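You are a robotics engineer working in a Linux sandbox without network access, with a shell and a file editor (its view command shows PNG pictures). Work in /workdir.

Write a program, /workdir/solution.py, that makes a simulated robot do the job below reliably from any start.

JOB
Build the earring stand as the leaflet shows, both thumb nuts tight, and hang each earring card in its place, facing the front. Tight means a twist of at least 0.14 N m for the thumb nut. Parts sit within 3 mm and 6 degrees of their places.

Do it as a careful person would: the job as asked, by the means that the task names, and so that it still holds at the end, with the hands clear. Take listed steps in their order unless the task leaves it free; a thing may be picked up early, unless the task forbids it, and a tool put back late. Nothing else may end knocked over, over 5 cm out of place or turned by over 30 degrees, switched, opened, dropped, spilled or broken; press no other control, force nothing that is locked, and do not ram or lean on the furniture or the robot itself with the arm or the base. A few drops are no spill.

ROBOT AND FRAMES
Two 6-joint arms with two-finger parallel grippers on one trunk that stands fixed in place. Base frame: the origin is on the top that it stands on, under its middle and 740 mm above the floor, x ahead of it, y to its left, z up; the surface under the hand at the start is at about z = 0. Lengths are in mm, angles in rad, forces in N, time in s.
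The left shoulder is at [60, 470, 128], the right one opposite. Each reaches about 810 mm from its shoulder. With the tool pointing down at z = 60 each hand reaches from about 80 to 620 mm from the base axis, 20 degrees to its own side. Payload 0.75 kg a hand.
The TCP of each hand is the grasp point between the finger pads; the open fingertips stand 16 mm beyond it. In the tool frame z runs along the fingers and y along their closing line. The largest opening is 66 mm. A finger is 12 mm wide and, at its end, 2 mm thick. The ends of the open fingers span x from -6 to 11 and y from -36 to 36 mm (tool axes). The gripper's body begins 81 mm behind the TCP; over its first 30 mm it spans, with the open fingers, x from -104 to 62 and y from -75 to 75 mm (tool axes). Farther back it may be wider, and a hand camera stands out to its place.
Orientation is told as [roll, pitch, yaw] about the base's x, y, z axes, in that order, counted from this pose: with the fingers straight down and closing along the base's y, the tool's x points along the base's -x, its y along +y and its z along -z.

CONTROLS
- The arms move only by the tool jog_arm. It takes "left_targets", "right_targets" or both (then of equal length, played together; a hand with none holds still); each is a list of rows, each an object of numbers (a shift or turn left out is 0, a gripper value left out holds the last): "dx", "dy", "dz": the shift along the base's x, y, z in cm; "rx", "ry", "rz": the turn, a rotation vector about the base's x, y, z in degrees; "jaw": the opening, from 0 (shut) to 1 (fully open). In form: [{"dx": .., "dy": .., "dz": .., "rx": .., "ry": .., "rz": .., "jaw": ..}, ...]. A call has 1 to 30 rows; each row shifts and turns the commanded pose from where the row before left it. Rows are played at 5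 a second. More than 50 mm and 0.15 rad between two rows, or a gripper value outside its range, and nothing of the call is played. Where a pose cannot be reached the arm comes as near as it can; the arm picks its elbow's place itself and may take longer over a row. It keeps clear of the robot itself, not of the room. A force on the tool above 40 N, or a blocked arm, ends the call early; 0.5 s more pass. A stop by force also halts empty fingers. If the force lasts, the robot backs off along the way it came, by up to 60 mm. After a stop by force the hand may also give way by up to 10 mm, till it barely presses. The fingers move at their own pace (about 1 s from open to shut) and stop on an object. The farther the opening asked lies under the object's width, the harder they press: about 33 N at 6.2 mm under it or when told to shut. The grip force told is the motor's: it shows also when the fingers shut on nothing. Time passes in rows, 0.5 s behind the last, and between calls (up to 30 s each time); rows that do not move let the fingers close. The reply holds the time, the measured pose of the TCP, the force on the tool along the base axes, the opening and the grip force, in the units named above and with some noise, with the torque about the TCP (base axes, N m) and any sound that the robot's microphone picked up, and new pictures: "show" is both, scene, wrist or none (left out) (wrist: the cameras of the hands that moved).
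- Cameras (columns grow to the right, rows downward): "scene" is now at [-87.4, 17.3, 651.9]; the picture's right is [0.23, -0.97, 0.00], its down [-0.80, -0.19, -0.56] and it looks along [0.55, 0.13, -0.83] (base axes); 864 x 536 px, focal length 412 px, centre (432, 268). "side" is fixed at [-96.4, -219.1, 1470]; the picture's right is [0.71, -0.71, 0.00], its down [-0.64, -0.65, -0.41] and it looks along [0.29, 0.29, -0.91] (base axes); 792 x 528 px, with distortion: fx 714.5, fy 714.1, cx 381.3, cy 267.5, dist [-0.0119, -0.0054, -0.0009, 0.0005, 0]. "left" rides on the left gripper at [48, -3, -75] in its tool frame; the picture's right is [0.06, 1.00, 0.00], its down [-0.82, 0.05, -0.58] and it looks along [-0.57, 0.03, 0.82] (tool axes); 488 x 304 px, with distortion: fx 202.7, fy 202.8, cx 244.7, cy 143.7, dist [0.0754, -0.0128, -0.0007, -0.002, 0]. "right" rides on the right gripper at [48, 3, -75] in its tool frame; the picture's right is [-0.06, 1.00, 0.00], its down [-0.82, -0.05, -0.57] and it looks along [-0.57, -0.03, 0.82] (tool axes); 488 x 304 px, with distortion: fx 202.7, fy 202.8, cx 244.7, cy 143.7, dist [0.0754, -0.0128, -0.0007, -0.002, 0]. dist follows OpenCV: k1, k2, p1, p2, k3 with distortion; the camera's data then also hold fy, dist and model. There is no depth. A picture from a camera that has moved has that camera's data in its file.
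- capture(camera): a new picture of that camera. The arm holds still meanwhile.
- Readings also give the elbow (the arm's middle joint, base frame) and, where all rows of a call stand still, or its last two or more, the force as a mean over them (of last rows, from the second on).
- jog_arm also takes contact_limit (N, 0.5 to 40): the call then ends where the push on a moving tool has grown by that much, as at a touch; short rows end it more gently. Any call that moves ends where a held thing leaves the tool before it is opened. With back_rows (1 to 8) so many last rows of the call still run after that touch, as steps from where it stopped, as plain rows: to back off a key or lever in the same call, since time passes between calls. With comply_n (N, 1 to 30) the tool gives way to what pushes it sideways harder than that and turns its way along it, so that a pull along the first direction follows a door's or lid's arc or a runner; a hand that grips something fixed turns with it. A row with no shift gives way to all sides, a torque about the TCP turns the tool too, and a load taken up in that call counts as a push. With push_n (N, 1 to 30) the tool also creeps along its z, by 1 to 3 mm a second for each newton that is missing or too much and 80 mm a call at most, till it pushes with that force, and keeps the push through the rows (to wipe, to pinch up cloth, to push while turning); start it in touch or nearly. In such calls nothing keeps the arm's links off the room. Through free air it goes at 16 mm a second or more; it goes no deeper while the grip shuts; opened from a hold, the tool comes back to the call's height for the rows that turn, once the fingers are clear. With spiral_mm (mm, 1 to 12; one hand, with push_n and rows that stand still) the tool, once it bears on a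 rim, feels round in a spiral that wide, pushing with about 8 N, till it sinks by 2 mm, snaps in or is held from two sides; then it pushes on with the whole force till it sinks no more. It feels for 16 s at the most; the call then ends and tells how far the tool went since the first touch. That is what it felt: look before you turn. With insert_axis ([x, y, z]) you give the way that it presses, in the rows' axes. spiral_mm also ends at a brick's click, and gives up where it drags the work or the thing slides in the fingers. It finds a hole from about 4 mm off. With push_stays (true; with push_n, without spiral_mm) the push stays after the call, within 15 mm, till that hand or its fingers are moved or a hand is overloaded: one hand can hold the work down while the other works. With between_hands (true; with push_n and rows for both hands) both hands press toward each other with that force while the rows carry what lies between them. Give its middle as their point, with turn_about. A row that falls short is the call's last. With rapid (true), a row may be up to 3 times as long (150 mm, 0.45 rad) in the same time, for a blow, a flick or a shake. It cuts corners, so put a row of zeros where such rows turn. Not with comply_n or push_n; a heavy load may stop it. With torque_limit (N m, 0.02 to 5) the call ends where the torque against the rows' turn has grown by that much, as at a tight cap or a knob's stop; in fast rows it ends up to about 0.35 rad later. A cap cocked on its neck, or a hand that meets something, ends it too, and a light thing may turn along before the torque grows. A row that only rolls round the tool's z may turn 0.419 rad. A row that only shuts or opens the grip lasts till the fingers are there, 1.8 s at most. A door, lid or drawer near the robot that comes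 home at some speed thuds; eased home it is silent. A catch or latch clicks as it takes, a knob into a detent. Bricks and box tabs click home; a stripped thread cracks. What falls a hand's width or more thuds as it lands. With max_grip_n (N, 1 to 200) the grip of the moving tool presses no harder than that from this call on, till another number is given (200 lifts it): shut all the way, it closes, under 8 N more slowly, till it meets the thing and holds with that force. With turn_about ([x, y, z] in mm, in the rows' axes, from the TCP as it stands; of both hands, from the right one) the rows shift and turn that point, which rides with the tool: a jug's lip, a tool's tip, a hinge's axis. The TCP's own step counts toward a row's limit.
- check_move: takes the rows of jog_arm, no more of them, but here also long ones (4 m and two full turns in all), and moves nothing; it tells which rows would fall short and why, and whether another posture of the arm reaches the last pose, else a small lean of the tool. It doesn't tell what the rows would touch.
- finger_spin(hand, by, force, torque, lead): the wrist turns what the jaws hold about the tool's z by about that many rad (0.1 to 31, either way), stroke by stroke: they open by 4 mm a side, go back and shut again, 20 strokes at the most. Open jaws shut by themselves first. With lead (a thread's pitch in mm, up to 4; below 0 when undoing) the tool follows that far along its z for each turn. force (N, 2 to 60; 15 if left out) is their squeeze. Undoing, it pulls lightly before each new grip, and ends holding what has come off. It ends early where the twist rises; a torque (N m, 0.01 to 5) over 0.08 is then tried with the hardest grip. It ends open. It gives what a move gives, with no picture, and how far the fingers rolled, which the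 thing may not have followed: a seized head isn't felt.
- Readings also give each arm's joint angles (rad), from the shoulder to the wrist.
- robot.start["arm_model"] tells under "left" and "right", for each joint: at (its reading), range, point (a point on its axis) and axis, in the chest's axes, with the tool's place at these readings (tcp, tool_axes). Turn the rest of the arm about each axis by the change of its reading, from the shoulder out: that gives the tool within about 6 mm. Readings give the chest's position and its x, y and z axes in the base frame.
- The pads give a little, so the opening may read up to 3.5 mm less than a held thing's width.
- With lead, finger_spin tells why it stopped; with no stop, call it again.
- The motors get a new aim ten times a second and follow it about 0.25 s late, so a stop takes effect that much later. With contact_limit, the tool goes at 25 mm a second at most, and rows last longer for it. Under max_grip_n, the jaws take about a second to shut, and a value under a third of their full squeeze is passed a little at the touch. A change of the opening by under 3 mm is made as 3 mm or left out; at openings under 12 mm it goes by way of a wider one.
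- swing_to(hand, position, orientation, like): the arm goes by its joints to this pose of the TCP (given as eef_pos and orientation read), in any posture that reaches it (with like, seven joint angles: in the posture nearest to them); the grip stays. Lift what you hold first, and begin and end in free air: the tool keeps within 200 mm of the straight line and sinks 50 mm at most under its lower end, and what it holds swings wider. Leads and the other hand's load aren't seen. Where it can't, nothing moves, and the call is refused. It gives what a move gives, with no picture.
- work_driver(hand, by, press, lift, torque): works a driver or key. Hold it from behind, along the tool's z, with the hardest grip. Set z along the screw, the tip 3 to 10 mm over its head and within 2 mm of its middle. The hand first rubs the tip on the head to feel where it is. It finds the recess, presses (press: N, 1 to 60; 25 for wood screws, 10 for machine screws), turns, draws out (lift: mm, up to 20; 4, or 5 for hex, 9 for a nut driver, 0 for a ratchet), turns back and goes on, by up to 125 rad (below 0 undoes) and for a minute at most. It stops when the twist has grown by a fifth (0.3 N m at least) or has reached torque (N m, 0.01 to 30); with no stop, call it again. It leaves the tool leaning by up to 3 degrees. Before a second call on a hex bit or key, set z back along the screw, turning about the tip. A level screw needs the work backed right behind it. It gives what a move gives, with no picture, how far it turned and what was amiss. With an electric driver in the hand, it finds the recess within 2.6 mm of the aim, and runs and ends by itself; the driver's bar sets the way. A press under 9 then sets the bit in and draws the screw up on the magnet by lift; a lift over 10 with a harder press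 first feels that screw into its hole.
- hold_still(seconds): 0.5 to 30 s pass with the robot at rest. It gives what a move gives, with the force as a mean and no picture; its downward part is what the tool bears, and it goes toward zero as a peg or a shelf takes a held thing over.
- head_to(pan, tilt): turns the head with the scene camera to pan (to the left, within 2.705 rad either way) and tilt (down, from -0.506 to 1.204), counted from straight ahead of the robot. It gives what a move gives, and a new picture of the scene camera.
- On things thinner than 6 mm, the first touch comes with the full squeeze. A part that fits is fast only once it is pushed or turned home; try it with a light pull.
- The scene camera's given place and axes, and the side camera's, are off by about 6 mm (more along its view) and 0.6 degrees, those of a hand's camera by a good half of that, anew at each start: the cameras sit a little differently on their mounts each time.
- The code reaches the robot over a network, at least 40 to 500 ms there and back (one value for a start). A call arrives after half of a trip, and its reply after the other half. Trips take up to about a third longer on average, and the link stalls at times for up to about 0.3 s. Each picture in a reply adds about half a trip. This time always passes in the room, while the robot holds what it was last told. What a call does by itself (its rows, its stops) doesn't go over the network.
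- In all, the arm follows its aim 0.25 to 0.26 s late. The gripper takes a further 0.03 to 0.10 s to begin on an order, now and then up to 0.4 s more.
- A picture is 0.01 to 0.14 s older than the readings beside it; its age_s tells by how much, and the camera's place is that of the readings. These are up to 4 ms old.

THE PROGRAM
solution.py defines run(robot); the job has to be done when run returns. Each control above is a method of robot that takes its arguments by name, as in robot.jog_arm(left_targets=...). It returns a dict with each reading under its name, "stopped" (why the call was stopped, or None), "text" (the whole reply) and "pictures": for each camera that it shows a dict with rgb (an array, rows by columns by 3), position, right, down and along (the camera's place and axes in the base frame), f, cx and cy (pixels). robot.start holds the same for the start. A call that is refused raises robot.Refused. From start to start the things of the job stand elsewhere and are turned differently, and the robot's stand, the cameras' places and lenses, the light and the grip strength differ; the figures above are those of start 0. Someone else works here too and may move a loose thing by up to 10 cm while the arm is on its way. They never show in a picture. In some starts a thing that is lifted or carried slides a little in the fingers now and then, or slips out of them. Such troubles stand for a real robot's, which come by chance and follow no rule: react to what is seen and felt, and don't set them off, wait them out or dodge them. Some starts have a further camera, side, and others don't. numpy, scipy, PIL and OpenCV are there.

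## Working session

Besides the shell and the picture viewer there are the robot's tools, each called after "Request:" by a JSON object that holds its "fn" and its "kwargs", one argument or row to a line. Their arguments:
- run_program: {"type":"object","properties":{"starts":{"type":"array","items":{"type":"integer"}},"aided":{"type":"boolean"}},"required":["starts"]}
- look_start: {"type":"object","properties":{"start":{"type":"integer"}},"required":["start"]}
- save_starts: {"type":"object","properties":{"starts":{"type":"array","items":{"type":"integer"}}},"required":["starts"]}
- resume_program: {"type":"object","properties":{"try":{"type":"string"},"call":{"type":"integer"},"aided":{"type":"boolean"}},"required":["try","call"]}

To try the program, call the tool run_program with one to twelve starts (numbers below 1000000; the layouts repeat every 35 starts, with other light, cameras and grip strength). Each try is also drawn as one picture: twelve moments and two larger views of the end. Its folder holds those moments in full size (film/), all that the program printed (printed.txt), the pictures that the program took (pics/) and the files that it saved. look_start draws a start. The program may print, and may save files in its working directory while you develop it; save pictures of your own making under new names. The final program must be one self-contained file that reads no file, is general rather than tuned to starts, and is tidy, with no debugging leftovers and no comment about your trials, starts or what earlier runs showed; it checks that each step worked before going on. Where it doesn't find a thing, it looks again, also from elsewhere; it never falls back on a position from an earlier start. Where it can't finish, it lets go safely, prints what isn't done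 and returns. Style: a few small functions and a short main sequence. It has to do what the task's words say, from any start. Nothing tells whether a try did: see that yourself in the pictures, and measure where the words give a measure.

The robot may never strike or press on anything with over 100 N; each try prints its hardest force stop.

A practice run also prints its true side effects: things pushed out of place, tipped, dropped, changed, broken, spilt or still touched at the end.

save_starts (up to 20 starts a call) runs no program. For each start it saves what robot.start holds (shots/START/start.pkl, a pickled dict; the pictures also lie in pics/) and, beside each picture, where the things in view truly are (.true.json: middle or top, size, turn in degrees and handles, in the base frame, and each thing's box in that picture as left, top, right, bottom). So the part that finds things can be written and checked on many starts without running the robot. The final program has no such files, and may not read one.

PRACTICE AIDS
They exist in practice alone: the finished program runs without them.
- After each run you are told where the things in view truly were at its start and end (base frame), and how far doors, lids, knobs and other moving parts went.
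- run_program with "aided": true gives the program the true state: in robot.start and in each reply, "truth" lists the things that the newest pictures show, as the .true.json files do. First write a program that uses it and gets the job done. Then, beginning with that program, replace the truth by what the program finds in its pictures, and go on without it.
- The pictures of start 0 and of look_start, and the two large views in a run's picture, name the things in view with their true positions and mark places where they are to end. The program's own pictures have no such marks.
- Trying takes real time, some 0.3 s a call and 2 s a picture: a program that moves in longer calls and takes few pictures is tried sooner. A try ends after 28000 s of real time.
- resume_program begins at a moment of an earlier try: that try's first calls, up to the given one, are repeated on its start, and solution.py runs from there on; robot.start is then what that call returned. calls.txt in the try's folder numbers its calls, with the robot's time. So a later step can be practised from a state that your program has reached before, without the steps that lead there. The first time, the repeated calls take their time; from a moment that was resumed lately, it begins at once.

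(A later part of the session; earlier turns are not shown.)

```bash
cd /workdir && sed -n 95,190p runs/051_start100/calls.txt | awk '{printf "%s:%s:%s  ", $1,$2,$4} END{print ""}'; cat pv.py
```

```text
95:173.1:jog_arm  96:173.3:capture  97:174.8:jog_arm  98:176.0:jog_arm  99:177.1:jog_arm  100:178.5:jog_arm  101:179.8:jog_arm  102:181.1:jog_arm  103:182.5:jog_arm  104:183.8:jog_arm  105:185.2:jog_arm  106:186.5:jog_arm  107:187.9:jog_arm  108:189.2:jog_arm  109:190.5:jog_arm  110:192.1:jog_arm  111:197.8:jog_arm  112:198.0:capture  113:200.1:jog_arm  114:200.3:capture  115:202.1:jog_arm  116:203.2:jog_arm  117:204.4:jog_arm  118:205.5:jog_arm  119:206.7:jog_arm  120:208.2:jog_arm  121:210.0:jog_arm  122:214.8:jog_arm  123:215.0:capture  124:216.7:jog_arm  125:217.8:jog_arm  126:219.8:jog_arm  127:221.1:jog_arm  128:222.3:jog_arm  129:223.4:jog_arm  130:225.4:jog_arm  131:228.5:jog_arm  132:229.9:jog_arm  133:231.0:jog_arm  134:234.7:jog_arm  135:234.9:capture  136:236.6:jog_arm  137:237.7:jog_arm  138:240.0:jog_arm  139:240.7:jog_arm  140:242.2:jog_arm  141:243.8:jog_arm  142:244.0:capture  143:246.2:jog_arm  144:247.3:jog_arm  145:247.6:capture  146:253.7:jog_arm  147:257.7:jog_arm  148:258.9:head_to  149:267.1:jog_arm  150:267.3:capture  151:271.2:jog_arm  152:271.4:capture  153:277.2:jog_arm  154:277.4:capture  155:279.6:jog_arm  156:283.2:jog_arm  157:283.4:capture  158:285.6:jog_arm  159:287.4:jog_arm  160:289.1:jog_arm  161:290.9:jog_arm  162:292.6:jog_arm  163:294.6:jog_arm  164:295.7:jog_arm  165:296.0:capture  166:301.9:jog_arm  167:305.9:jog_arm  168:307.1:head_to  169:314.9:jog_arm  170:315.2:capture  171:319.0:jog_arm  172:319.2:capture  173:325.0:jog_arm  174:325.2:capture  175:327.4:jog_arm  176:331.0:jog_arm  177:331.2:capture  178:333.4:jog_arm  179:335.2:jog_arm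  180:337.4:jog_arm  181:339.2:jog_arm  182:340.4:jog_arm  183:340.6:capture  184:346.5:jog_arm  185:350.6:jog_arm  186:351.8:head_to  187:359.8:jog_arm  188:360.0:capture  189:363.8:jog_arm  190:364.0:capture  
"pv.py RUN:START pics... [c= s= crop=] : raw pictures -> v/a.png"
import sys,glob,cv2,numpy as np
d=glob.glob('/workdir/runs/%s_start%s'%tuple((sys.argv[1]+':*').split(':')[:2]))[0];args=[a for a in sys.argv[2:] if '=' not in a];opt=dict(a.split('=') for a in sys.argv[2:] if '=' in a)
s=float(opt.get('s',1.3));c=int(opt.get('c',3));crop=eval(opt.get('crop','None'));ims=[]
for a in args:
    f=glob.glob(d+'/pics/%03d_*.png'%int(a))[0];im=cv2.imread(f)
    if 'scene' not in f: im=im[::-1,::-1]
    if crop: im=im[crop[1]:crop[3],crop[0]:crop[2]]
    im=cv2.resize(np.clip(im*float(opt.get('g',1.3)),0,255).astype(np.uint8),None,fx=s,fy=s,interpolation=cv2.INTER_CUBIC);cv2.putText(im,a,(3,20),0,.7,(0,0,255),2);ims.append(im)
h=max(i.shape[0] for i in ims);w=max(i.shape[1] for i in ims);ims=[np.pad(i,((0,h-i.shape[0]),(0,w-i.shape[1]),(0,0))) for i in ims];ims+=[0*ims[0]]*(-len(ims)%c)
cv2.imwrite('/workdir/v/a.png',np.vstack([np.hstack(ims[k:k+c]) for k in range(0,len(ims),c)]))
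```

```bash
cd /workdir && python3 pv.py 051:100 99 118 136 138 149 162 170 173 187 196 c=3 s=1.0
```

```text
(no output)
```

View /workdir/v/a.png

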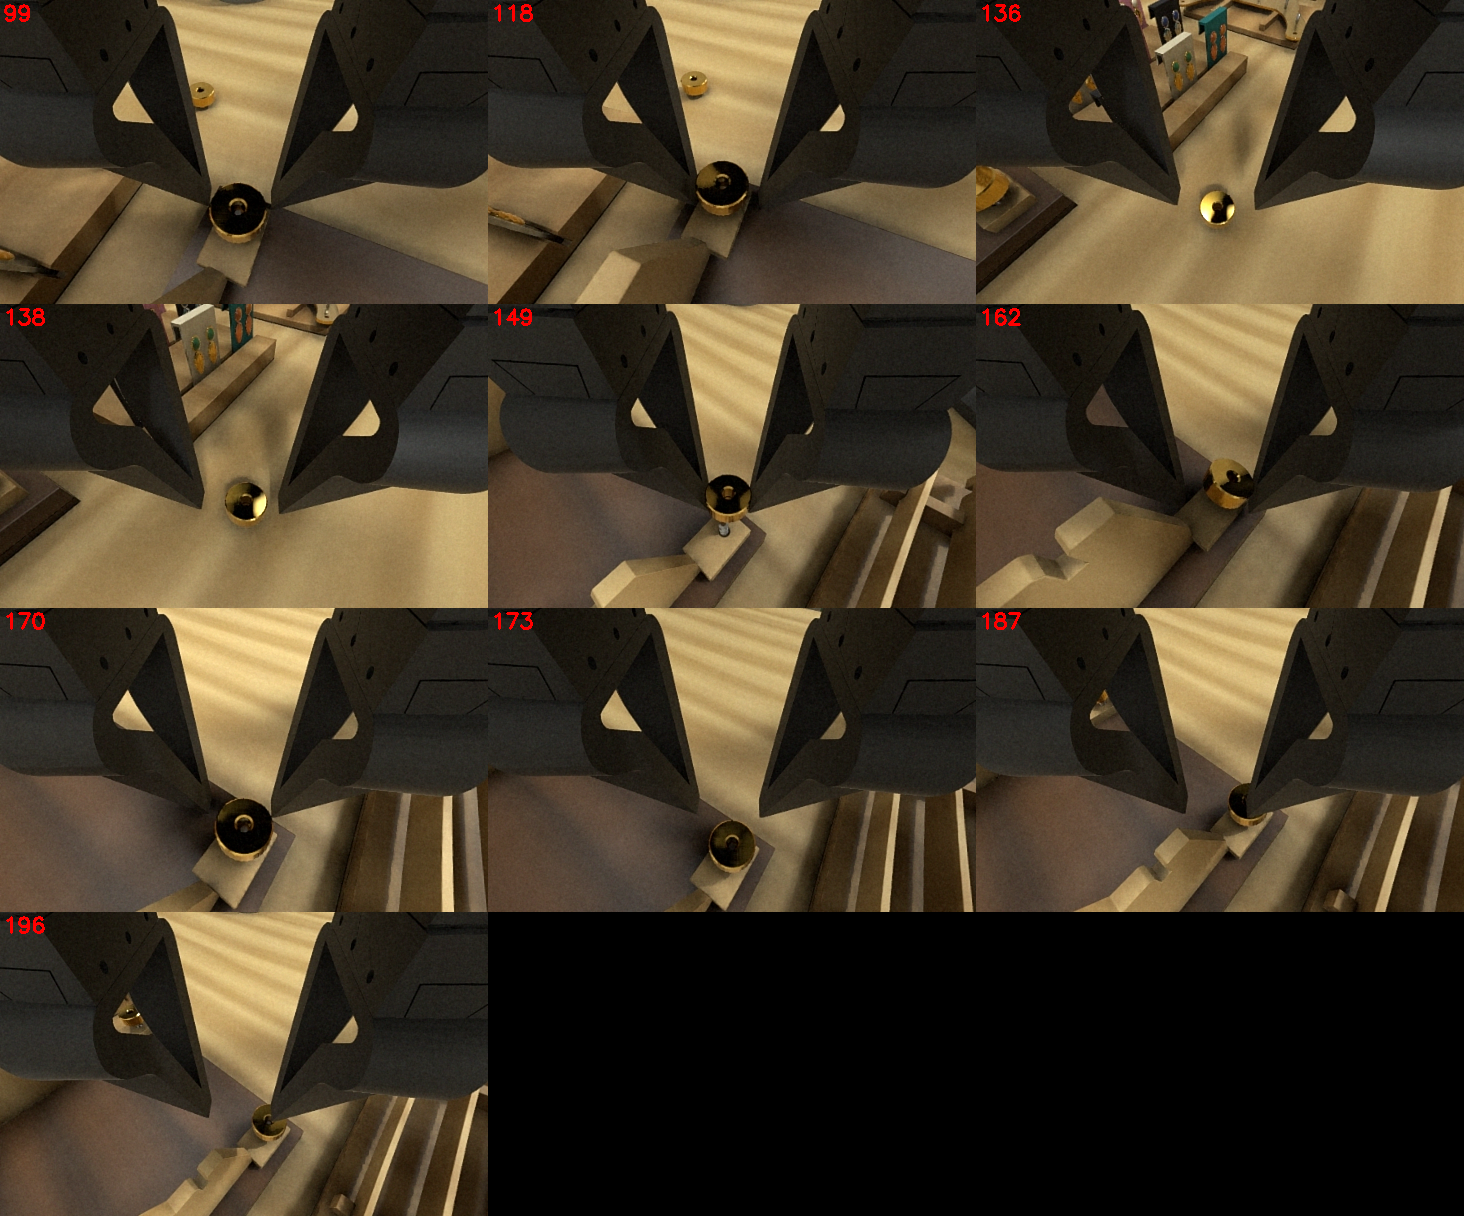

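```bash
cd /workdir && cat src/h_sides.py src/j_bars.py src/k_tray.py src/l_cards.py
```

```text
# ---------------------------------------------------------------- the sides

SIDE_GRIP = hand_at((0, -37, 42), 90, -4)


def take_side(cell, side):
    cell.travel(raised(cell.where(side) @ SIDE_GRIP, 32), jaw=32)
    cell.track(side.frame)
    if not cell.locate(side, spread(1, 1), 0.35):
        raise Trouble("a side is not where it was")
    cell.settle(cell.where(side) @ SIDE_GRIP, 2.5)
    cell.seize(side, 5.2)
    cell.go(raised(cell.world.where(), 25))


def seat_side(cell, side, x):
    def at(dx, dy, height, turn=0):
        target = pose((x + dx, STUD_Y + dy, TOP + height), (0, 0, turn)) @ pose((0, -STUD_Y, 0))
        return cell.carrying(side, cell.world.where("stand") @ target)

    def height():
        return place(cell.within(side, "stand"), (0, STUD_Y, 0))[2] - TOP

    cell.travel(at(-np.sign(x) * 18, -12, 28))
    for _ in range(8):
        cell.track("stand")
        cell.locate_held(side)
        cell.settle(at(0, 0, 22), 1.2)
        cell.go(at(0, 0, 12), speed=5, pressing=True)
        if height() < 15:
            cell.go(at(0, 0, 5), speed=5, pressing=True)
            if height() > 7:
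                cell.go(*[at(0, 0, 5, turn) for turn in (1.5, -1.5, 0)], speed=2, pressing=True)
        if height() < 7:
            cell.go(at(0, 0, -2), speed=5, pressing=True)
            if height() < 2.5:
                break
        cell.go(at(0, 0, 26), at(-np.sign(x) * 18, -12, 28))
    else:
        raise Trouble("a side does not go onto its stud")
    cell.go(at(0, 0, 0), pressing=True)
    cell.release(side, 24, "stand", pose((x, 0, TOP)))
    cell.go(raised(cell.world.where(), 30))


# ---------------------------------------------------------------- the bars: three rails and the sign

HALF_TURN = pose(rpy=(0, 0, 180))


def inspect(cell, point, distance=170):
    """Looks at a point of the stand from the front."""
    views = [cell.world.where("stand") @ looking_at(point, distance, azimuth, elevation)
             for azimuth, elevation in ((90, 45), (110, 45), (70, 45), (90, 55), (90, 65))]
    cell.travel(cell.easiest(views, 66, [0, 1, 1, 2, 4]), jaw=66)
    cell.track("stand")


def bar_grip(cell, bar):
    """The easiest way to take a bar by its middle and seat it: its pose, the grip and its place, either way round."""
    relief, ways = cell.relief([part for part in cell.parts if part.name in ("rack", "rail", "sign")]), []
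    for pitch in (0, -6, 6, -12, 12, -18, 18, -24, 24):
        grip = hand_at((0, 0, 8 if bar.name == "rail" else 23), 180, pitch)
        taking = [(cell.awkwardness(cell.where(bar) @ m @ grip, 0, relief), m) for m in (np.eye(4), HALF_TURN)]
        seating = [(cell.awkwardness(cell.world.where("stand") @ raised(bar.seat @ m @ grip, 20), 0, relief), m)
                   for m in (np.eye(4), HALF_TURN)]
        (a, turn), (b, way) = (min(marks, key=lambda mark: mark[0]) for marks in (taking, seating))
        ways.append((a + b + abs(pitch) / 4, bar.at @ turn, grip, bar.seat @ way))
    return min(ways, key=lambda way: way[0])[1:]


def take_bar(cell, bar, grip):
    """Takes an upright bar by its middle, keeping a little off the sign in the rack."""
    def at(x, height):
        return cell.world.where(bar.frame) @ pose((1, 0, height)) @ bar.at @ pose((x, 0, 0)) @ grip

    cell.travel(at(55, 30), jaw=11)
    cell.track(bar.frame)
    leaning = [bar.at @ pose(rpy=(lean, 0, 0)) for lean in (-6, 6)]
    if not cell.locate(bar, spread((0.1, 0.4, 0.3), (2, 0.1, 0.2)), 0.4, leaning):
        raise Trouble(f"the {bar.name} is not where it was")
    cell.go(at(0, 30))
    cell.track(bar.frame)
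    cell.settle(at(0, bar.shape.points[:, 2].max() / 2 + 7), 1.3)
    cell.settle(at(0, 0), 2)
    cell.seize(bar, 2.3)
    if bar.taken_from[0] == "stand":
        cell.rock_free(raised(cell.where(bar), 7), (3, 0, 0))
    else:
        cell.go(raised(cell.world.where(), 22))


def seat_bar(cell, bar):
    """Sets the bar down astride the sides, beside their notches, and draws it across them until it has dropped in."""
    def at(*offset):
        return cell.carrying(bar, cell.world.where("stand") @ bar.seat @ pose(offset))

    def height():
        return (inv(bar.seat) @ cell.within(bar, "stand"))[2, 3]

    cell.travel(at(40, -4, 32))
    cell.track("stand")
    for _ in range(4):
        cell.go(at(0, -4, 26))
        cell.track("stand")
        for x in (0, -2.5, 2.5, -5, 5, 0):
            cell.settle(at(x, -4, 20), 1.2)
            cell.go(at(x, -4, 13), at(x + 3, -4, 11), at(x - 3, -4, 9), at(x, -4, 6), speed=2, pressing=True)
            if height() < 11.3:
                break
        beside, strokes = height(), ((-4, 0.5), (5, 1), (-5, 2), (5, 3), (-4, 4.5), (2, 6), (0, 10))
        cell.go(*[at(x, y, beside - down) for y, down in strokes], speed=2, pressing=True)
        if height() < max(beside - 5.5, 1.5):
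            break
    else:
        raise Trouble(f"the {bar.name} does not go into its notches")
    cell.go(at(x, 0, height()), pressing=True)
    cell.release(bar, 14, "stand", bar.seat)
    bar.firm = False
    cell.go(raised(cell.world.where(), 35))


def bar_is_seated(cell, bar):
    """Whether a look, or else a second one, shows both ends of a bar down in their notches."""
    for distance in (170, 195):
        bar.at = bar.seat
        inspect(cell, place(bar.seat, (0, 0, 10)), distance)
        seen = cell.locate(bar, spread((1.5, 0.7, 4), (2, 2, 0.3)))
        if seen and place(inv(bar.seat) @ bar.at, [(SIDE_X, 0, 0), (-SIDE_X, 0, 0)])[:, 2].max() < 3:
            bar.at, bar.firm = bar.seat, bar.name == "rail"
            return True
    if not seen:
        raise Trouble(f"the {bar.name} is not on the stand")
    return False


def sign_is_upright(cell, sign):
    sign.at = sign.seat
    inspect(cell, place(sign.seat, (0, 0, 20)))
    return cell.locate(sign, moved(spread((1, 0.5, 0.5), (4, 0.3, 0.3)), pose((0, 0, 6)))) and tilt(sign.at) < 3.5


def straighten_sign(cell, sign):
    """The sign can stay leaning in its notches; a grip on its top sets it upright."""
    grips = [sign.seat @ hand_at((0, 0, 39), yaw, pitch) for yaw in (0, 180) for pitch in (0, -10, 10, -20, 20)]
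    stand = cell.world.where("stand")
    grip = inv(stand) @ cell.easiest([stand @ grip for grip in grips], 20, [0, 1, 1, 2, 2] * 2, [sign])
    cell.travel(raised(stand @ grip, 20), jaw=20)
    cell.track("stand")
    cell.settle(cell.world.where("stand") @ grip, 1)
    cell.arm.grip(0)
    cell.arm.grip(20)
    cell.go(raised(cell.world.where(), 20))
# ---------------------------------------------------------------- the tray of cards

MAST = np.r_[np.insert(circle(0, 0, 60), 2, 20, 1), np.insert(circle(0, 0, 30), 2, 300, 1)]
CARD_REACH = 570


def tray_room(cell, places, hand):
    """For each place: the free room round the tray, and round a square of half-width hand above it."""
    others = [place(cell.where(part), part.shape.points[::9]) for part in cell.parts if part.frame != "tray"]
    points = np.concatenate([MAST, *others])
    gaps = abs((points[:, :2] - places[:, None]) @ cell.world.where("tray")[:2, :2]).max(-1)
    return (gaps - np.interp(points[:, 2], (60, 115), (80, hand))).min(-1)


def tray_shift(cell):
    """The straight pull, about along the tray, after which the cards are best in reach with room for the hand."""
    tray, pulls = cell.world.where("tray"), []
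    corners = np.array(rectangle(-56, 56, -56, 56)) @ tray[:2, :2].T - cell.arm.shoulder[:2]
    for angle in range(-21, 22, 3):
        places = place(tray @ pose(rpy=(0, 0, angle)), [(0, -k, 0) for k in range(0, 330, 10)])[:, :2]
        room = np.minimum(tray_room(cell, places, 95), places[:, 1] + 70)
        tolls = np.cumsum(1 + 10 * (np.maximum(25 - room, 0) / 19) ** 3)
        beyond = np.maximum(norm(places[:, None] + corners, axis=-1).max(-1) - CARD_REACH, 0)
        marks = tolls + beyond + 1.5 * np.maximum(15 - tray_room(cell, places, 130), 0) + abs(angle) / 3
        pulls.append((marks.min(), places[marks.argmin()]))
    return place(inv(tray), (*min(pulls, key=lambda pull: pull[0])[1], 0))


def slide_tray(cell, start, end, jaw, shift, turn=0):
    """Lowers the fingers to the start and takes the tray along to the end, both in the tray's frame."""
    cell.travel(raised(cell.world.where("tray") @ start, 50), jaw=jaw)
    cell.track("tray")
    tray = cell.world.where("tray")
    cell.settle(raised(tray @ start, 42), 2)
    cell.go(tray @ start)
    cell.go(tray @ end, speed=28, pressing=True)
    cell.world.put("tray", tray @ pose(shift, (0, 0, turn)), 6, 5)
    backed = pose(-13 * tray[:3, :3] @ unit(shift)) @ cell.world.where()
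    cell.go(backed, raised(backed, 45))
    middle = cell.world.where("tray")[:3, 3]
    azimuth = np.degrees(np.arctan2(*(middle - cell.arm.shoulder)[1::-1]))
    views = [looking_at(middle, 230, azimuth + aside, 65) for aside in (0, 30, -30)]
    cell.travel(cell.easiest(views, 66), jaw=66)
    cell.track("tray")


def fetch_tray(cell):
    """Draws the tray into reach, a fingertip behind the foot of a card in its near row; notes where it has stood."""
    relief = cell.relief([part for part in cell.parts if part.frame == "tray"])
    for _ in range(4):
        tray, shift = cell.world.where("tray"), tray_shift(cell)
        if norm(shift) < 25:
            return
        places = [tray @ pose(share * shift) for share in np.linspace(0, 1, 6)]
        grips = [(hand_at((0, -54, 23), yaw, pitch), abs(pitch) / 4)
                 for yaw in (0, 180) for pitch in (0, -8, 8, -16, 16)]
        grip = min(grips, key=lambda g: g[1] + max(cell.awkwardness(m @ g[0], 28, relief) for m in places))[0]
        cell.tray_trail.append(tray)
        turn = np.degrees(np.arctan2(shift[0], -shift[1])) * (1 - np.exp(-norm(shift) / 120))
        slide_tray(cell, grip, pose(shift, (0, 0, turn)) @ pose((0, -19, 0)) @ grip, 28, shift, turn)
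    raise Trouble("the tray does not come nearer")


def return_tray(cell):
    """Pushes the tray back by its near edge the way it came; the hand leans away from the mast at first."""
    for _ in range(12):
        if not cell.tray_trail:
            return
        shift = (inv(cell.world.where("tray")) @ cell.tray_trail[-1])[:3, 3]
        if shift[1] < 25:
            cell.tray_trail.pop()
            continue
        slant = np.clip(shift[0] / shift[1], -0.45, 0.45)
        shift[0] = slant * shift[1]
        slide_tray(cell, hand_at((-80 * slant, -100, 10), 90, 12), hand_at(shift + (-80 * slant, -86, 10), 90, -8),
                   66, shift)
    raise Trouble("the tray does not go back")


# ---------------------------------------------------------------- the cards

CARD_ROWS = [("pink", "black", "pink"), ("teal", "cream", "teal"), ("black", "cream", "black")]  # lowest rail first


def card_seat(column, row):
    y, z = NOTCHES[row]
    return pose((52 * (column - 1), y, TOP + z + 6))


def ends_match(view, shape, m, others):
    """How well a shape's two ends, which tell its place along its x axis, show at this pose (0 to 1)."""
    points, normal, contrast = view.edge_points(shape, m, view.draw([(shape, m), *others]), 2.)
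    if len(points) < 8:
        return 0.
    strength, where = view.edge_strength(view.pixels(place(m, points)), normal, contrast, 3)
    weights = unit(view.slopes(m, points, normal)[:, :3])[:, 0] ** 2 * [points[:, 0] < 0, points[:, 0] > 0]
    return np.mean(weights @ (strength * np.exp(-0.6 * where ** 2)).max(1) / np.maximum(weights.sum(1), 3))


def locate_card(cell, card, cov, reach, guesses=()):
    """Finds a card in the last picture, up to reach to either side of where it is thought to be, or of a guess.
    Its ends count extra, unless it is held: then too little of them shows."""
    view, frame, held = cell.picture(), cell.world.seen(card.frame), card.frame == "tool"
    others, found = cell.bodies([part for part in cell.parts if part is not card]), [(0.33 if held else 0.92, None)]
    for guess, x in product((card.at, *guesses), range(-reach, reach + 1, 3)):
        fit = Fit(view, card.shape, frame @ guess @ pose((x, 0, 0)), cov, others)
        aside = abs((inv(frame @ guess) @ fit.pose)[0, 3])
        extra = -aside / 80 if held else ends_match(view, card.shape, fit.pose, others) - aside / 150
        found.append((fit.share + extra, fit.pose))
    best = max(found, key=lambda item: item[0])[1]
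    if best is not None:
        card.at = inv(frame) @ best
    return best is not None


def card_grip(cell, card):
    """The easiest way to hold a card by its hook, both where it is and at its place."""
    relief, ways = cell.relief([part for part in cell.parts if part.name in CARDS]), []
    for yaw in (0, 180):
        for pitch in (0, -4, 4, -8, 8, -12, 12, -16, 16):
            grip = hand_at((0, 0, -4), yaw, pitch)
            mark = (cell.awkwardness(raised(cell.where(card) @ grip, 5), 26, relief)
                    + cell.awkwardness(cell.world.where("stand") @ card.seat @ grip, 14, relief))
            ways.append((mark + abs(pitch) / 4, grip))
    return min(ways, key=lambda way: way[0])[1]


def take_card(cell, card, grip):
    """Takes an upright card by its hook."""
    cell.travel(raised(cell.where(card) @ grip, 22), jaw=15 if card.frame == "stand" else 26)
    cell.track(card.frame)
    doubt = moved(spread((3, 0.3, 0.4), (4, 0.3, 0.3)), pose((0, -3, 0 if card.frame == "stand" else -44)))
    if not locate_card(cell, card, doubt, 18):
        raise Trouble(f"the {card.name} card is not where it was")
    target = upright(cell.where(card)) @ grip
    cell.settle(raised(target, 10), 1.5)
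    cell.settle(target, 1.2)
    cell.seize(card, 7.1, 0.75)
    card.at = inv(grip)
    cell.rock_free(cell.world.where() @ inv(TIP), (0, 0, 3))


def hang_card(cell, card):
    """Brings the card's back up to the rail, then lowers its hook over it; under the sign, the hand leans forward."""
    lean = 8 if card.seat[1, 3] > 40 else 0

    def at(height, back):
        target = card.seat @ pose((0, back - lean / 5, height), (lean, 0, 0))
        return cell.carrying(card, cell.world.where("stand") @ target)

    cell.travel(at(22, -15))
    for _ in range(4):
        cell.track("stand")
        locate_card(cell, card, spread((1.5, 0.4, 1.2), (0.7, 2, 0.7)), 9)
        cell.settle(at(15, -3), 1.2)
        cell.go(at(13, 0.5), at(1, 0.5), speed=4, pressing=True)
        if cell.within(card, "stand")[2, 3] < card.seat[2, 3] + 6:
            break
        cell.go(at(15, 0), at(22, -15))
    else:
        raise Trouble(f"the {card.name} card does not go onto its rail")
    cell.release(card, 13, "stand", card.seat)
    cell.go(cell.world.where() @ pose((0, 0, -24)), speed=8)


def set_card_back(cell, card, depth):
    """Pushes a card's hook back against the rail with shut fingers; else its weight tips the rail forward."""
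    def at(back, up=0):
        return cell.world.where("stand") @ card.seat @ pose((0, back - 7, up - 3)) @ hand

    ways = [pose(rpy=(8, 0, 0)) @ hand_at((0, 0, 0), yaw, pitch) for yaw in (0, 180) for pitch in (0, -8, 8)]
    relief = cell.relief([part for part in cell.parts if part.name in CARDS])
    in_front = cell.world.where("stand") @ card.seat @ pose((0, -10, 0))
    hand = min(ways, key=lambda way: cell.awkwardness(in_front @ way, 0, relief))
    cell.travel(at(-7, 25), jaw=0)
    cell.track("stand")
    cell.settle(at(-6), 1.5)
    cell.go(at(depth), speed=3, pressing=True)
    cell.go(at(-7), at(-9, 25), speed=8)


def card_is_hung(cell, card, aside=2):
    """Whether the last picture shows the card in its place, be the rail upright or tipped forward."""
    tipped = card.seat @ pose((0, -2.4, 0), (7, 0, 0))
    seen = locate_card(cell, card, spread((2.5, 0.7, 1), (4, 0.5, 0.5)), 15, [tipped])
    return seen and (abs((inv(card.seat) @ card.at)[:3, 3]) < (aside, 4, 2.5)).all()


def stray_cards(cell, cards):
    """The cards of a row that are out of place, also at a second and closer look."""
    inspect(cell, place(cards[1].seat, (0, 0, -15)))
    amiss = []
    for card in [card for card in cards if not card_is_hung(cell, card)]:
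        inspect(cell, place(card.seat, (0, 0, -15)), 145)
        if not card_is_hung(cell, card):
            amiss.append(card)
    return amiss
```

```bash
cd /workdir && cat src/m_search.py src/b_parts.py
```

```text
# ---------------------------------------------------------------- finding a part that has fallen

TINTS = np.array([[1, 1, 1], [-1, 1, 0], [0, -1, 1]]).T / (1.2, 0.07, 0.07)  # log colour to brightness and two tints
HALF_TURNS = [np.diag([*signs, 1.]) for signs in ((1, 1, 1), (1, -1, -1), (-1, 1, -1), (-1, -1, 1))]


def directed_edges(level):
    """For eight directions, how sharply an image steps at each pixel; soft grain and shade count for little."""
    y, x = np.mgrid[-6:7, -6:7]
    maps = []
    for turn in np.arange(8) * np.pi / 8:
        across, along = x * np.cos(turn) + y * np.sin(turn), y * np.cos(turn) - x * np.sin(turn)
        kernels = [across * np.exp(-0.5 * (across / width) ** 2 - along ** 2 / 10) for width in (0.8, 1.7)]
        sharp, soft = (cv2.filter2D(level.astype(np.float32), -1, k / (k * across).sum()) for k in kernels)
        maps.append(np.sqrt(np.maximum((sharp * (sharp - soft)).mean(2), 0)))
    return np.array(maps)


class Sight:
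    """A picture as evidence for a missing part: its colour, and edges that the known bodies do not explain."""

    def __init__(self, view, bodies, colour):
        self.view, self.bodies, self.to_view = view, bodies, inv(view.pose).astype(np.float32)
        face, body, planes, colours = view.draw(bodies)
        self.near = (planes[face] * view.rays(np.indices(view.size).T)).sum(-1).astype(np.float32)
        hidden = np.array([shape.faces[0][2] in (MASK, PAPER) for shape, _ in bodies] + [False])[body[face]]
        free = cv2.erode((view.valid & ~hidden).astype(np.uint8), np.ones((9, 9))) > 0
        seen, expected = np.log(view.light), colours[face]
        found = directed_edges(seen)
        faint = 0.006 + 2 * np.median(found.max(0)[free])
        found = found ** 2 / (found ** 2 + faint ** 2) * (found / (found.max(0) + 1e-6)) ** 3
        drawn = directed_edges(np.random.default_rng(0).random((len(planes), 6))[face])
        drawn = (drawn > 0.03) & (drawn > 0.5 * drawn.max(0))
        new = [free & (cv2.dilate(edges.astype(np.uint8), np.ones((3, 3))) == 0) for edges in drawn]
        seen = seen - np.median((seen - expected)[free], 0)
        misfit = [norm((seen - c) @ TINTS, axis=-1) for c in (expected, np.log(np.array(colour) * 0.85 + 18))]
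        tint = (np.minimum(cv2.erode(misfit[0], np.ones((3, 3))), 3.5) - np.minimum(misfit[1], 4)) / 3
        inside = (0.6 * np.clip(tint, -0.5, 1) - 0.3 * (found.max(0) - 0.15)) * free
        self.maps = {}
        for blur in (4, 2, 1):
            maps = [cv2.dilate(edges * ok, np.ones((blur // 2 * 2 + 1,) * 2)) for edges, ok in zip(found, new)]
            maps = [m - (cv2.blur(m, (25, 25)) + 0.08) * ok for m, ok in zip(maps, new)]
            self.maps[blur] = np.array([cv2.GaussianBlur(m, (0, 0), blur * 0.6) for m in [*maps, inside]], np.float32)

    def evidence(self, points, directions, blur):
        """How well points (x, y, z along the last axis but one) go with edges in these directions, or with a face."""
        x, y, z = np.moveaxis(self.to_view[:3, :3] @ points + self.to_view[:3, 3:], -2, 0)
        dx, dy, dz = np.moveaxis(self.to_view[:3, :3] @ directions, -2, 0)
        near = 1 / np.maximum(z, NEAR)
        x, y = x * near, y * near
        kind = np.rint(np.arctan2(dx - x * dz, y * dz - dy) * np.float32(8 / np.pi)).astype(np.int32) & 7
        u, v = (np.clip(a * np.float32(f) + np.float32(c + 0.5), 0, n - 1).astype(np.int32)
                for a, f, c, n in zip((x, y), self.view.focal, self.view.centre, self.view.size))
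        return self.maps[blur][np.where(directions.any(-2), kind, 8), v, u] * (self.near[v, u] < near * 1.02)


class Probes:
    """Points on a shape's sharp edges, with their directions and the faces beside them, and points within its faces."""

    def __init__(self, shape, count):
        e = np.array([edge for edge in shape.edges if edge[2] @ edge[3] < 0.87])
        lengths = np.cumsum(norm(e[:, 1] - e[:, 0], axis=1))
        at = np.interp((np.arange(count) + 0.5) / count * lengths[-1], np.r_[0, lengths], np.arange(len(e) + 1))
        e = e[at.astype(int)]
        points = e[:, 0] + (at % 1)[:, None] * (e[:, 1] - e[:, 0])
        inner = points.mean(0) + (points[::3] - points.mean(0)) * np.resize([0.85, 0.6, 0.75, 0.4], (len(e[::3]), 1))
        self.points, self.directions, *self.normals = (
            np.r_[a, b].T.astype(np.float32) for a, b in
            ((points, inner), (unit(e[:, 1] - e[:, 0]), 0 * inner), (e[:, 2], 0 * inner + 1), (e[:, 3], 0 * inner - 1)))

    def facing(self, eyes):
        return np.any([eyes @ n > (n * self.points).sum(0) for n in self.normals], 0)

    def marks(self, poses, sights, blur):
        turns, shifts = poses[:, :3, :3], poses[:, :3, 3:]
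        points, directions = turns @ self.points + shifts, turns @ self.directions
        return sum(sight.evidence(points, directions, blur)
                   * self.facing(((sight.view.pose[:3, 3:] - shifts) * turns).sum(1).astype(np.float32))
                   for sight in sights).mean(1)


def many(turns, shifts):
    poses = np.tile(np.eye(4, dtype=np.float32), (len(shifts), 1, 1))
    poses[:, :3, :3], poses[:, :3, 3] = turns.as_matrix(), shifts
    return poses


def random_turns(size, count, rng):
    """Ways in which a thing of this size may lie, lean or stand; lying is the most likely."""
    faces = Rotation.from_euler("xy", [(0, 90), (90, 0), (0, 0), (0, -90), (-90, 0), (180, 0)], degrees=True)
    lying = faces[rng.choice(6, count, p=np.tile(size ** -0.7, 2) / 2 / (size ** -0.7).sum())]
    tilts = rng.normal(size=(count, 3)) * rng.choice([0.03, 0.15, 0.45], (count, 1))
    return Rotation.from_rotvec(tilts) * Rotation.from_euler("z", rng.uniform(0, 2 * np.pi, (count, 1))) * lying


def rough_poses(sights, probes, turns, centre, reach, step=4):
    """For each turn, the best place on a grid round the centre."""
    rim, span = int(norm(probes.points, axis=0).max() / step) + 2, 2 * reach // step
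    size, corner = (2 * rim + 14, span + 2 * rim, span + 2 * rim), np.r_[centre[:2] - reach - rim * step, 0]
    grid = (np.indices(size).reshape(3, -1)[::-1] * step + corner[:, None]).astype(np.float32)
    kinds = np.array([pose(rpy=(0, up, turn))[:3, 0] for up, count in ((0, 8), (40, 4), (-40, 4), (90, 1))
                      for turn in np.arange(count) * 180 / count] + [np.zeros(3)], np.float32)
    volumes = np.array([(200 / len(sights) * sum(sight.evidence(grid, kind[:, None], 4) for sight in sights))
                        .astype(np.int16).reshape(size) for kind in kinds])
    shifts = []
    for turn in turns.as_matrix():
        cells = np.rint(turn @ probes.points / step).astype(int)
        kind = np.where(probes.directions.any(0), abs(kinds @ turn @ probes.directions).argmax(0), -1)
        offset, total = np.array([rim, rim, -cells[2].min()]), np.zeros((14, span, span), np.int16)
        for k, x, y, z in np.c_[kind, cells.T + offset][probes.facing(turn[2] * 300)]:
            total += volumes[k, z:z + 14, y:y + span, x:x + span]
        shifts.append(corner + step * (np.unravel_index(total.argmax(), total.shape)[::-1] + offset))
    return many(turns, shifts)


def likely_poses(shape, sights, reliefs, centre, reach, count=4000):
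    """The poses of a shape that go best with the sights and rest on something."""
    rng, middle, size = np.random.default_rng(len(sights)), pose(shape.middle), np.ptp(shape.points, axis=0)
    few, more = (Probes(shape.at(inv(middle)), number) for number in (60, 180))
    levers = np.hypot(np.roll(size, 1), np.roll(size, 2)) / 2

    def marks(poses, probes, blur):
        points = np.moveaxis(poses[:, :3, :3] @ few.points + poses[:, :3, 3:], 1, 2)
        amiss = np.maximum(reliefs[0].lift(points) - 14, 0) + np.maximum(-reliefs[1].lift(points, 4) - 3, 0)
        batches = np.array_split(poses, len(poses) // 500 + 1)
        return np.concatenate([probes.marks(batch, sights, blur) for batch in batches]) - amiss / 50

    poses = rough_poses(sights, few, random_turns(size, count, rng), centre, reach)
    poses = poses[np.argsort(-marks(poses, few, 4))]
    for keep, probes, blur, rounds in ((300, few, 4, 3), (100, few, 2, 6), (8, more, 2, 5), (12, more, 1, 14)):
        coarse = np.c_[poses[:, :3, 3] / 12, poses[:, :3, :2].reshape(-1, 6) * 2]
        poses = poses[np.sort(np.unique(np.rint(coarse), axis=0, return_index=True)[1])[:keep]]
        if keep == 8:
            poses = (poses[:, None] @ np.float32(HALF_TURNS)).reshape(-1, 4, 4)
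        for _ in range(rounds):
            steps = rng.normal(size=(len(poses), 50, 6)) * rng.choice([0.3, 1, 2.5], (len(poses), 50, 1)) * blur
            steps = (steps * rng.choice([0, 1], steps.shape) * (np.arange(50) > 0)[:, None]).reshape(-1, 6)
            changes = many(Rotation.from_rotvec(steps[:, 3:] / levers), steps[:, :3] * (size / 100 + 0.6))
            tries = np.repeat(poses, 50, 0) @ changes
            found = marks(tries, probes, blur).reshape(-1, 50)
            poses = tries[np.arange(len(poses)) * 50 + found.argmax(1)]
        poses = poses[np.argsort(-found.max(1))]
    return list(poses[:10] @ inv(middle))


def sights_of(cell, part, point, distance, count):
    """Looks at a point from as many sides as the hand can get to, from farther off where it lacks room."""
    relief, tools, sights = cell.relief(), [], []
    for azimuth in np.arange(count) * 360 / count + distance:
        for farther in (0, 50, 100):
            ways = [looking_at(point, distance + farther, azimuth + aside, up, 24)
                    for up in (58, 68) for aside in (0, -20, 20)]
            marks = np.array([cell.awkwardness(way, 66, relief) for way in ways]) + (0, 1, 1, 2, 3, 3)
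            if marks.min() < 20:
                tools.append(ways[marks.argmin()])
                break
    for tool in sorted(tools, key=lambda tool: cell.leaning(tool)[1][5]):
        with suppress(Trouble):
            cell.travel(tool, jaw=66)
        cell.look(*World.FLAT)
        others = cell.bodies([other for other in cell.parts if other is not part])
        sights.append(Sight(cell.picture(), others, part.shape.faces[0][2]))
    return sights


def refined(shape, m, sights):
    """Fits a shape to the sights one after the other; tells how well its edges and colours match, and its pose."""
    cov, scores, weights = spread(3, 4), [0], [10]
    for sight in sights:
        fit = Fit(sight.view, shape, inv(sight.view.pose) @ m, cov, sight.bodies)
        if fit.share > 0.35:
            m, cov = sight.view.pose @ fit.pose, fit.cov + spread(1.2, 0.7)
        scores.append(fit.share + likeness(sight.view, shape, fit.pose, sight.bodies))
        weights.append(fit.count)
    return np.average(scores, weights=weights), m


def look_closely(cell, part, sights):
    """Finds a part's exact pose from near by, also if it lies the other way round; tells how well it fits."""
    middle, size = pose(part.shape.middle), norm(np.ptp(part.shape.points, axis=0))
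    near = sights_of(cell, part, cell.middle(part), 150 + size / 3, 5)
    guesses = [cell.where(part) @ middle @ turn @ inv(middle) for turn in HALF_TURNS]
    if sights:
        guesses += likely_poses(part.shape, sights + near, supports(cell, part), cell.middle(part), 24, 12000)
    score, m = max((refined(part.shape, m, near) for m in guesses), key=lambda item: item[0])
    cell.world.put("stray", m, 2, 2)
    part.frame, part.at = "stray", np.eye(4)
    sights += near
    return score


def supports(cell, part):
    """The reliefs that a part cannot lie under, and that it may rest on."""
    loose = [other for other in cell.parts if other.name not in ("base", "rack", "tray")]
    return [cell.relief(loose), cell.relief([part])]


def search(cell, part):
    """Finds a part that is not where it should be: round where it was lost, then round the other things."""
    sights, home, best = [], cell.where(part), (0.75, None)
    for centre in (part.sought_at, part.sought_at, *[cell.world.where(frame)[:3, 3] for frame in World.FLAT]):
        part.frame, part.at = "table", home
        sights += sights_of(cell, part, np.r_[centre[:2], 20], 300 + len(sights), 6)
        guesses = [home, *likely_poses(part.shape, sights, supports(cell, part), centre, 180)]
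        part.at = max((refined(part.shape, m, sights) for m in guesses), key=lambda item: item[0])[1]
        best = max(best, (look_closely(cell, part, sights), cell.where(part)), key=lambda item: item[0])
        if best[0] > 0.9:
            break
    if best[1] is None:
        raise Trouble(f"the {part.name} is not to be found")
    cell.world.put("stray", best[1], 2, 2)
    part.sought_at = None
# ---------------------------------------------------------------- the parts (mm)
# Stand frame: x to the right and y to the back as seen from the front, z up from the table.

NEAR = 12
TABLE, WALNUT, BIRCH, STEEL = (200, 170, 110), (102, 80, 60), (200, 165, 105), (150, 150, 150)
HOLE, RUBBER, MASK, BRASS = (30, 22, 18), (35, 35, 35), (4, 4, 4), (200, 160, 50)
SHADE, PAPER, MIRROR = (90, 68, 40), (235, 235, 235), (165, 128, 52)
CARD_COLOURS = {"black": ((58, 56, 52), (60, 75, 150), (125, 120, 110)),  # the card, its stones and its leaves
                "cream": ((235, 225, 180), (75, 115, 60), (135, 105, 40)),
                "teal": ((60, 140, 130), (210, 120, 60), (150, 85, 50)),
                "pink": ((230, 152, 150), (215, 200, 160), (145, 110, 40))}
TOP, SIDE_X, STUD_Y, STUD_TOP, FOOT = 16, 85, -72, 33, 8
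NOTCHES = [(-24, 62), (14, 90), (52, 118), (78, 146)]  # (y, height) on a side: three rails, the sign


def notch(at, level, half, depth, chamfer):
    c = np.sign(depth) * chamfer
    return [(at - half - chamfer, level), (at - half, level + c), (at - half, level + depth),
            (at + half, level + depth), (at + half, level + c), (at + half + chamfer, level)]


def base_shape():
    shape = box(-104, 104, -90, 90, 0, TOP, WALNUT)
    for x in (-SIDE_X, SIDE_X):
        shape += patch(rectangle(x - 3.45, x + 3.45, 23.5, 64.5), TOP, HOLE)
        shape += plate(circle(x, STUD_Y, 2.55), 2, TOP, STUD_TOP, STEEL)
    return shape


def side_shape():
    outline = [(-56, 0)]
    for y, z in NOTCHES:
        outline += [(y - 12 if z < 140 else 68, z), *notch(y, z, 1.87, -8, 0.8), (min(y + 12, 87), z)]
    outline += [(87, 0), (64, 0), (64, -10), (24, -10), (24, 0)]
    return (plate(outline, 0, -3, 3, BIRCH) + box(-11, 11, -83, -50, 0, FOOT, BIRCH)
            + patch(circle(0, STUD_Y, 3), FOOT, HOLE))


def bar_shape(height, colour):
    outline = [(-98, 0), *notch(-SIDE_X, 0, 3.5, 6, 2.3), *notch(SIDE_X, 0, 3.5, 6, 2.3), (98, 0)]
    return plate(outline + [(98, height), (-98, height)], 1, -1.5, 1.5, colour)


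def rack_shape():
    shape = box(-56, 128, -108, 92, 0, 16, BIRCH)
    for y in (-66, 50):
        for x0, x1 in ((26, 34), (38, 60), (64, 86), (90, 112), (116, 124)):
            shape += box(x0, x1, y - 4, y + 4, 16, 29.5, BIRCH)
    for x in (-40, 0):
        shape += patch(rectangle(x - 3.45, x + 3.45, 21.5, 62.5), 16, HOLE) + box(x - 2, x + 2, -76, -72, 16, 23, STEEL)
    return shape


def card_shape(colour):
    """The origin is under the middle of the hook, where the rail's top comes."""
    outline = [(-3.95, -48.4), (-2.35, -48.4), (-2.35, 0), (2.35, 0), (2.35, -6), (4.2, -10), (5.2, -9.5),
               (3.95, -6), (3.95, 1.6), (-3.95, 1.6)]
    paper, stone, leaf = CARD_COLOURS[colour]
    earrings = Shape()
    for x in (-8.3, 8.3):
        drop = [(x, -14.5), (x - 4.3, -18), (x - 4.3, -24), (x, -31), (x + 4.3, -24), (x + 4.3, -18)]
        earrings += patch(circle(x, -9.8, 4.4, 8), 5.2, stone) + patch(drop, 5, leaf)
    return plate(outline, 0, -18, 18, paper) + earrings.at(pose(rpy=(90, 0, 0)))


def tray_shape():
    shape = box(-78, 78, -80, 80, 0, 18, BIRCH)
    for y in (-56, 0, 56):
        shape += patch(rectangle(-78, 78, y - 2.4, y + 2.4), 18, SHADE)
    return shape


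@lru_cache(64)
def fingers(width, colour=MASK):
    """Both fingers in the tool frame: all of them as a mask, or their tapered ends to be fitted."""
    rings = [(-0.9, 9.1, 0.07, 1.3, 15.3), (-17.4, 18.7, 4.7, 22.4, -32), (-26, 27, 7, 28, -56), (-22, 22, 5, 28, -80)]
    shape = Shape()
    for sign in (-1, 1):
        ends = [[(x, sign * (y + width / 2), r[4]) for x, y in rectangle(*r[:4])] for r in rings]
        for lower, upper in zip(ends, ends[1:] if colour == MASK else ends[1:2]):
            shape += loft(lower, upper, colour)
    shape.edges = [e for e in shape.edges if e[:2, 2].max() > 0
                   and not any(p[0] > 15 and abs(p[1]) < width / 2 + 10 for p in e[:2])]
    return shape


def hand_points(width):
    return np.r_[fingers(width).points, PALM.points]


PALM = (box(-40, 40, -75, 75, -90, -81, MASK) + box(-104, -40, -38, 38, -90, -81, MASK)
        + box(30, 66, -24, 24, -70, -60, MASK))
BASE, SIDE, RACK = base_shape(), side_shape(), rack_shape()
TRAY, CARDS = tray_shape(), {colour: card_shape(colour) for colour in CARD_COLOURS}
NUT_FAR = plate(circle(0, 0, 10.5, 24), 2, 3.5, 12, BRASS) + patch(circle(0, 0, 2.75), 12, HOLE)
NUT = Shape(plate(circle(0, 0, 11, 24), 2, 4, 12.8, MIRROR).faces) + patch(circle(0, 0, 10.9, 24), 13, MIRROR)
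WHOLE_NUT = (plate(circle(0, 0, 10.9, 24), 2, 4, 13, MIRROR) + plate(circle(0, 0, 5.5), 2, 0, 4, MIRROR)
             + patch(circle(0, 0, 2.6), 13, HOLE) + patch(circle(0, 0, 2.6), 0, HOLE).at(pose(rpy=(180, 0, 0))))
LEAFLET = box(-205, 205, 0, 1.5, 0, 310, PAPER).at(pose(rpy=(-33, 0, 0)))
RAIL, SIGN = bar_shape(20, BIRCH), bar_shape(46, WALNUT)
```

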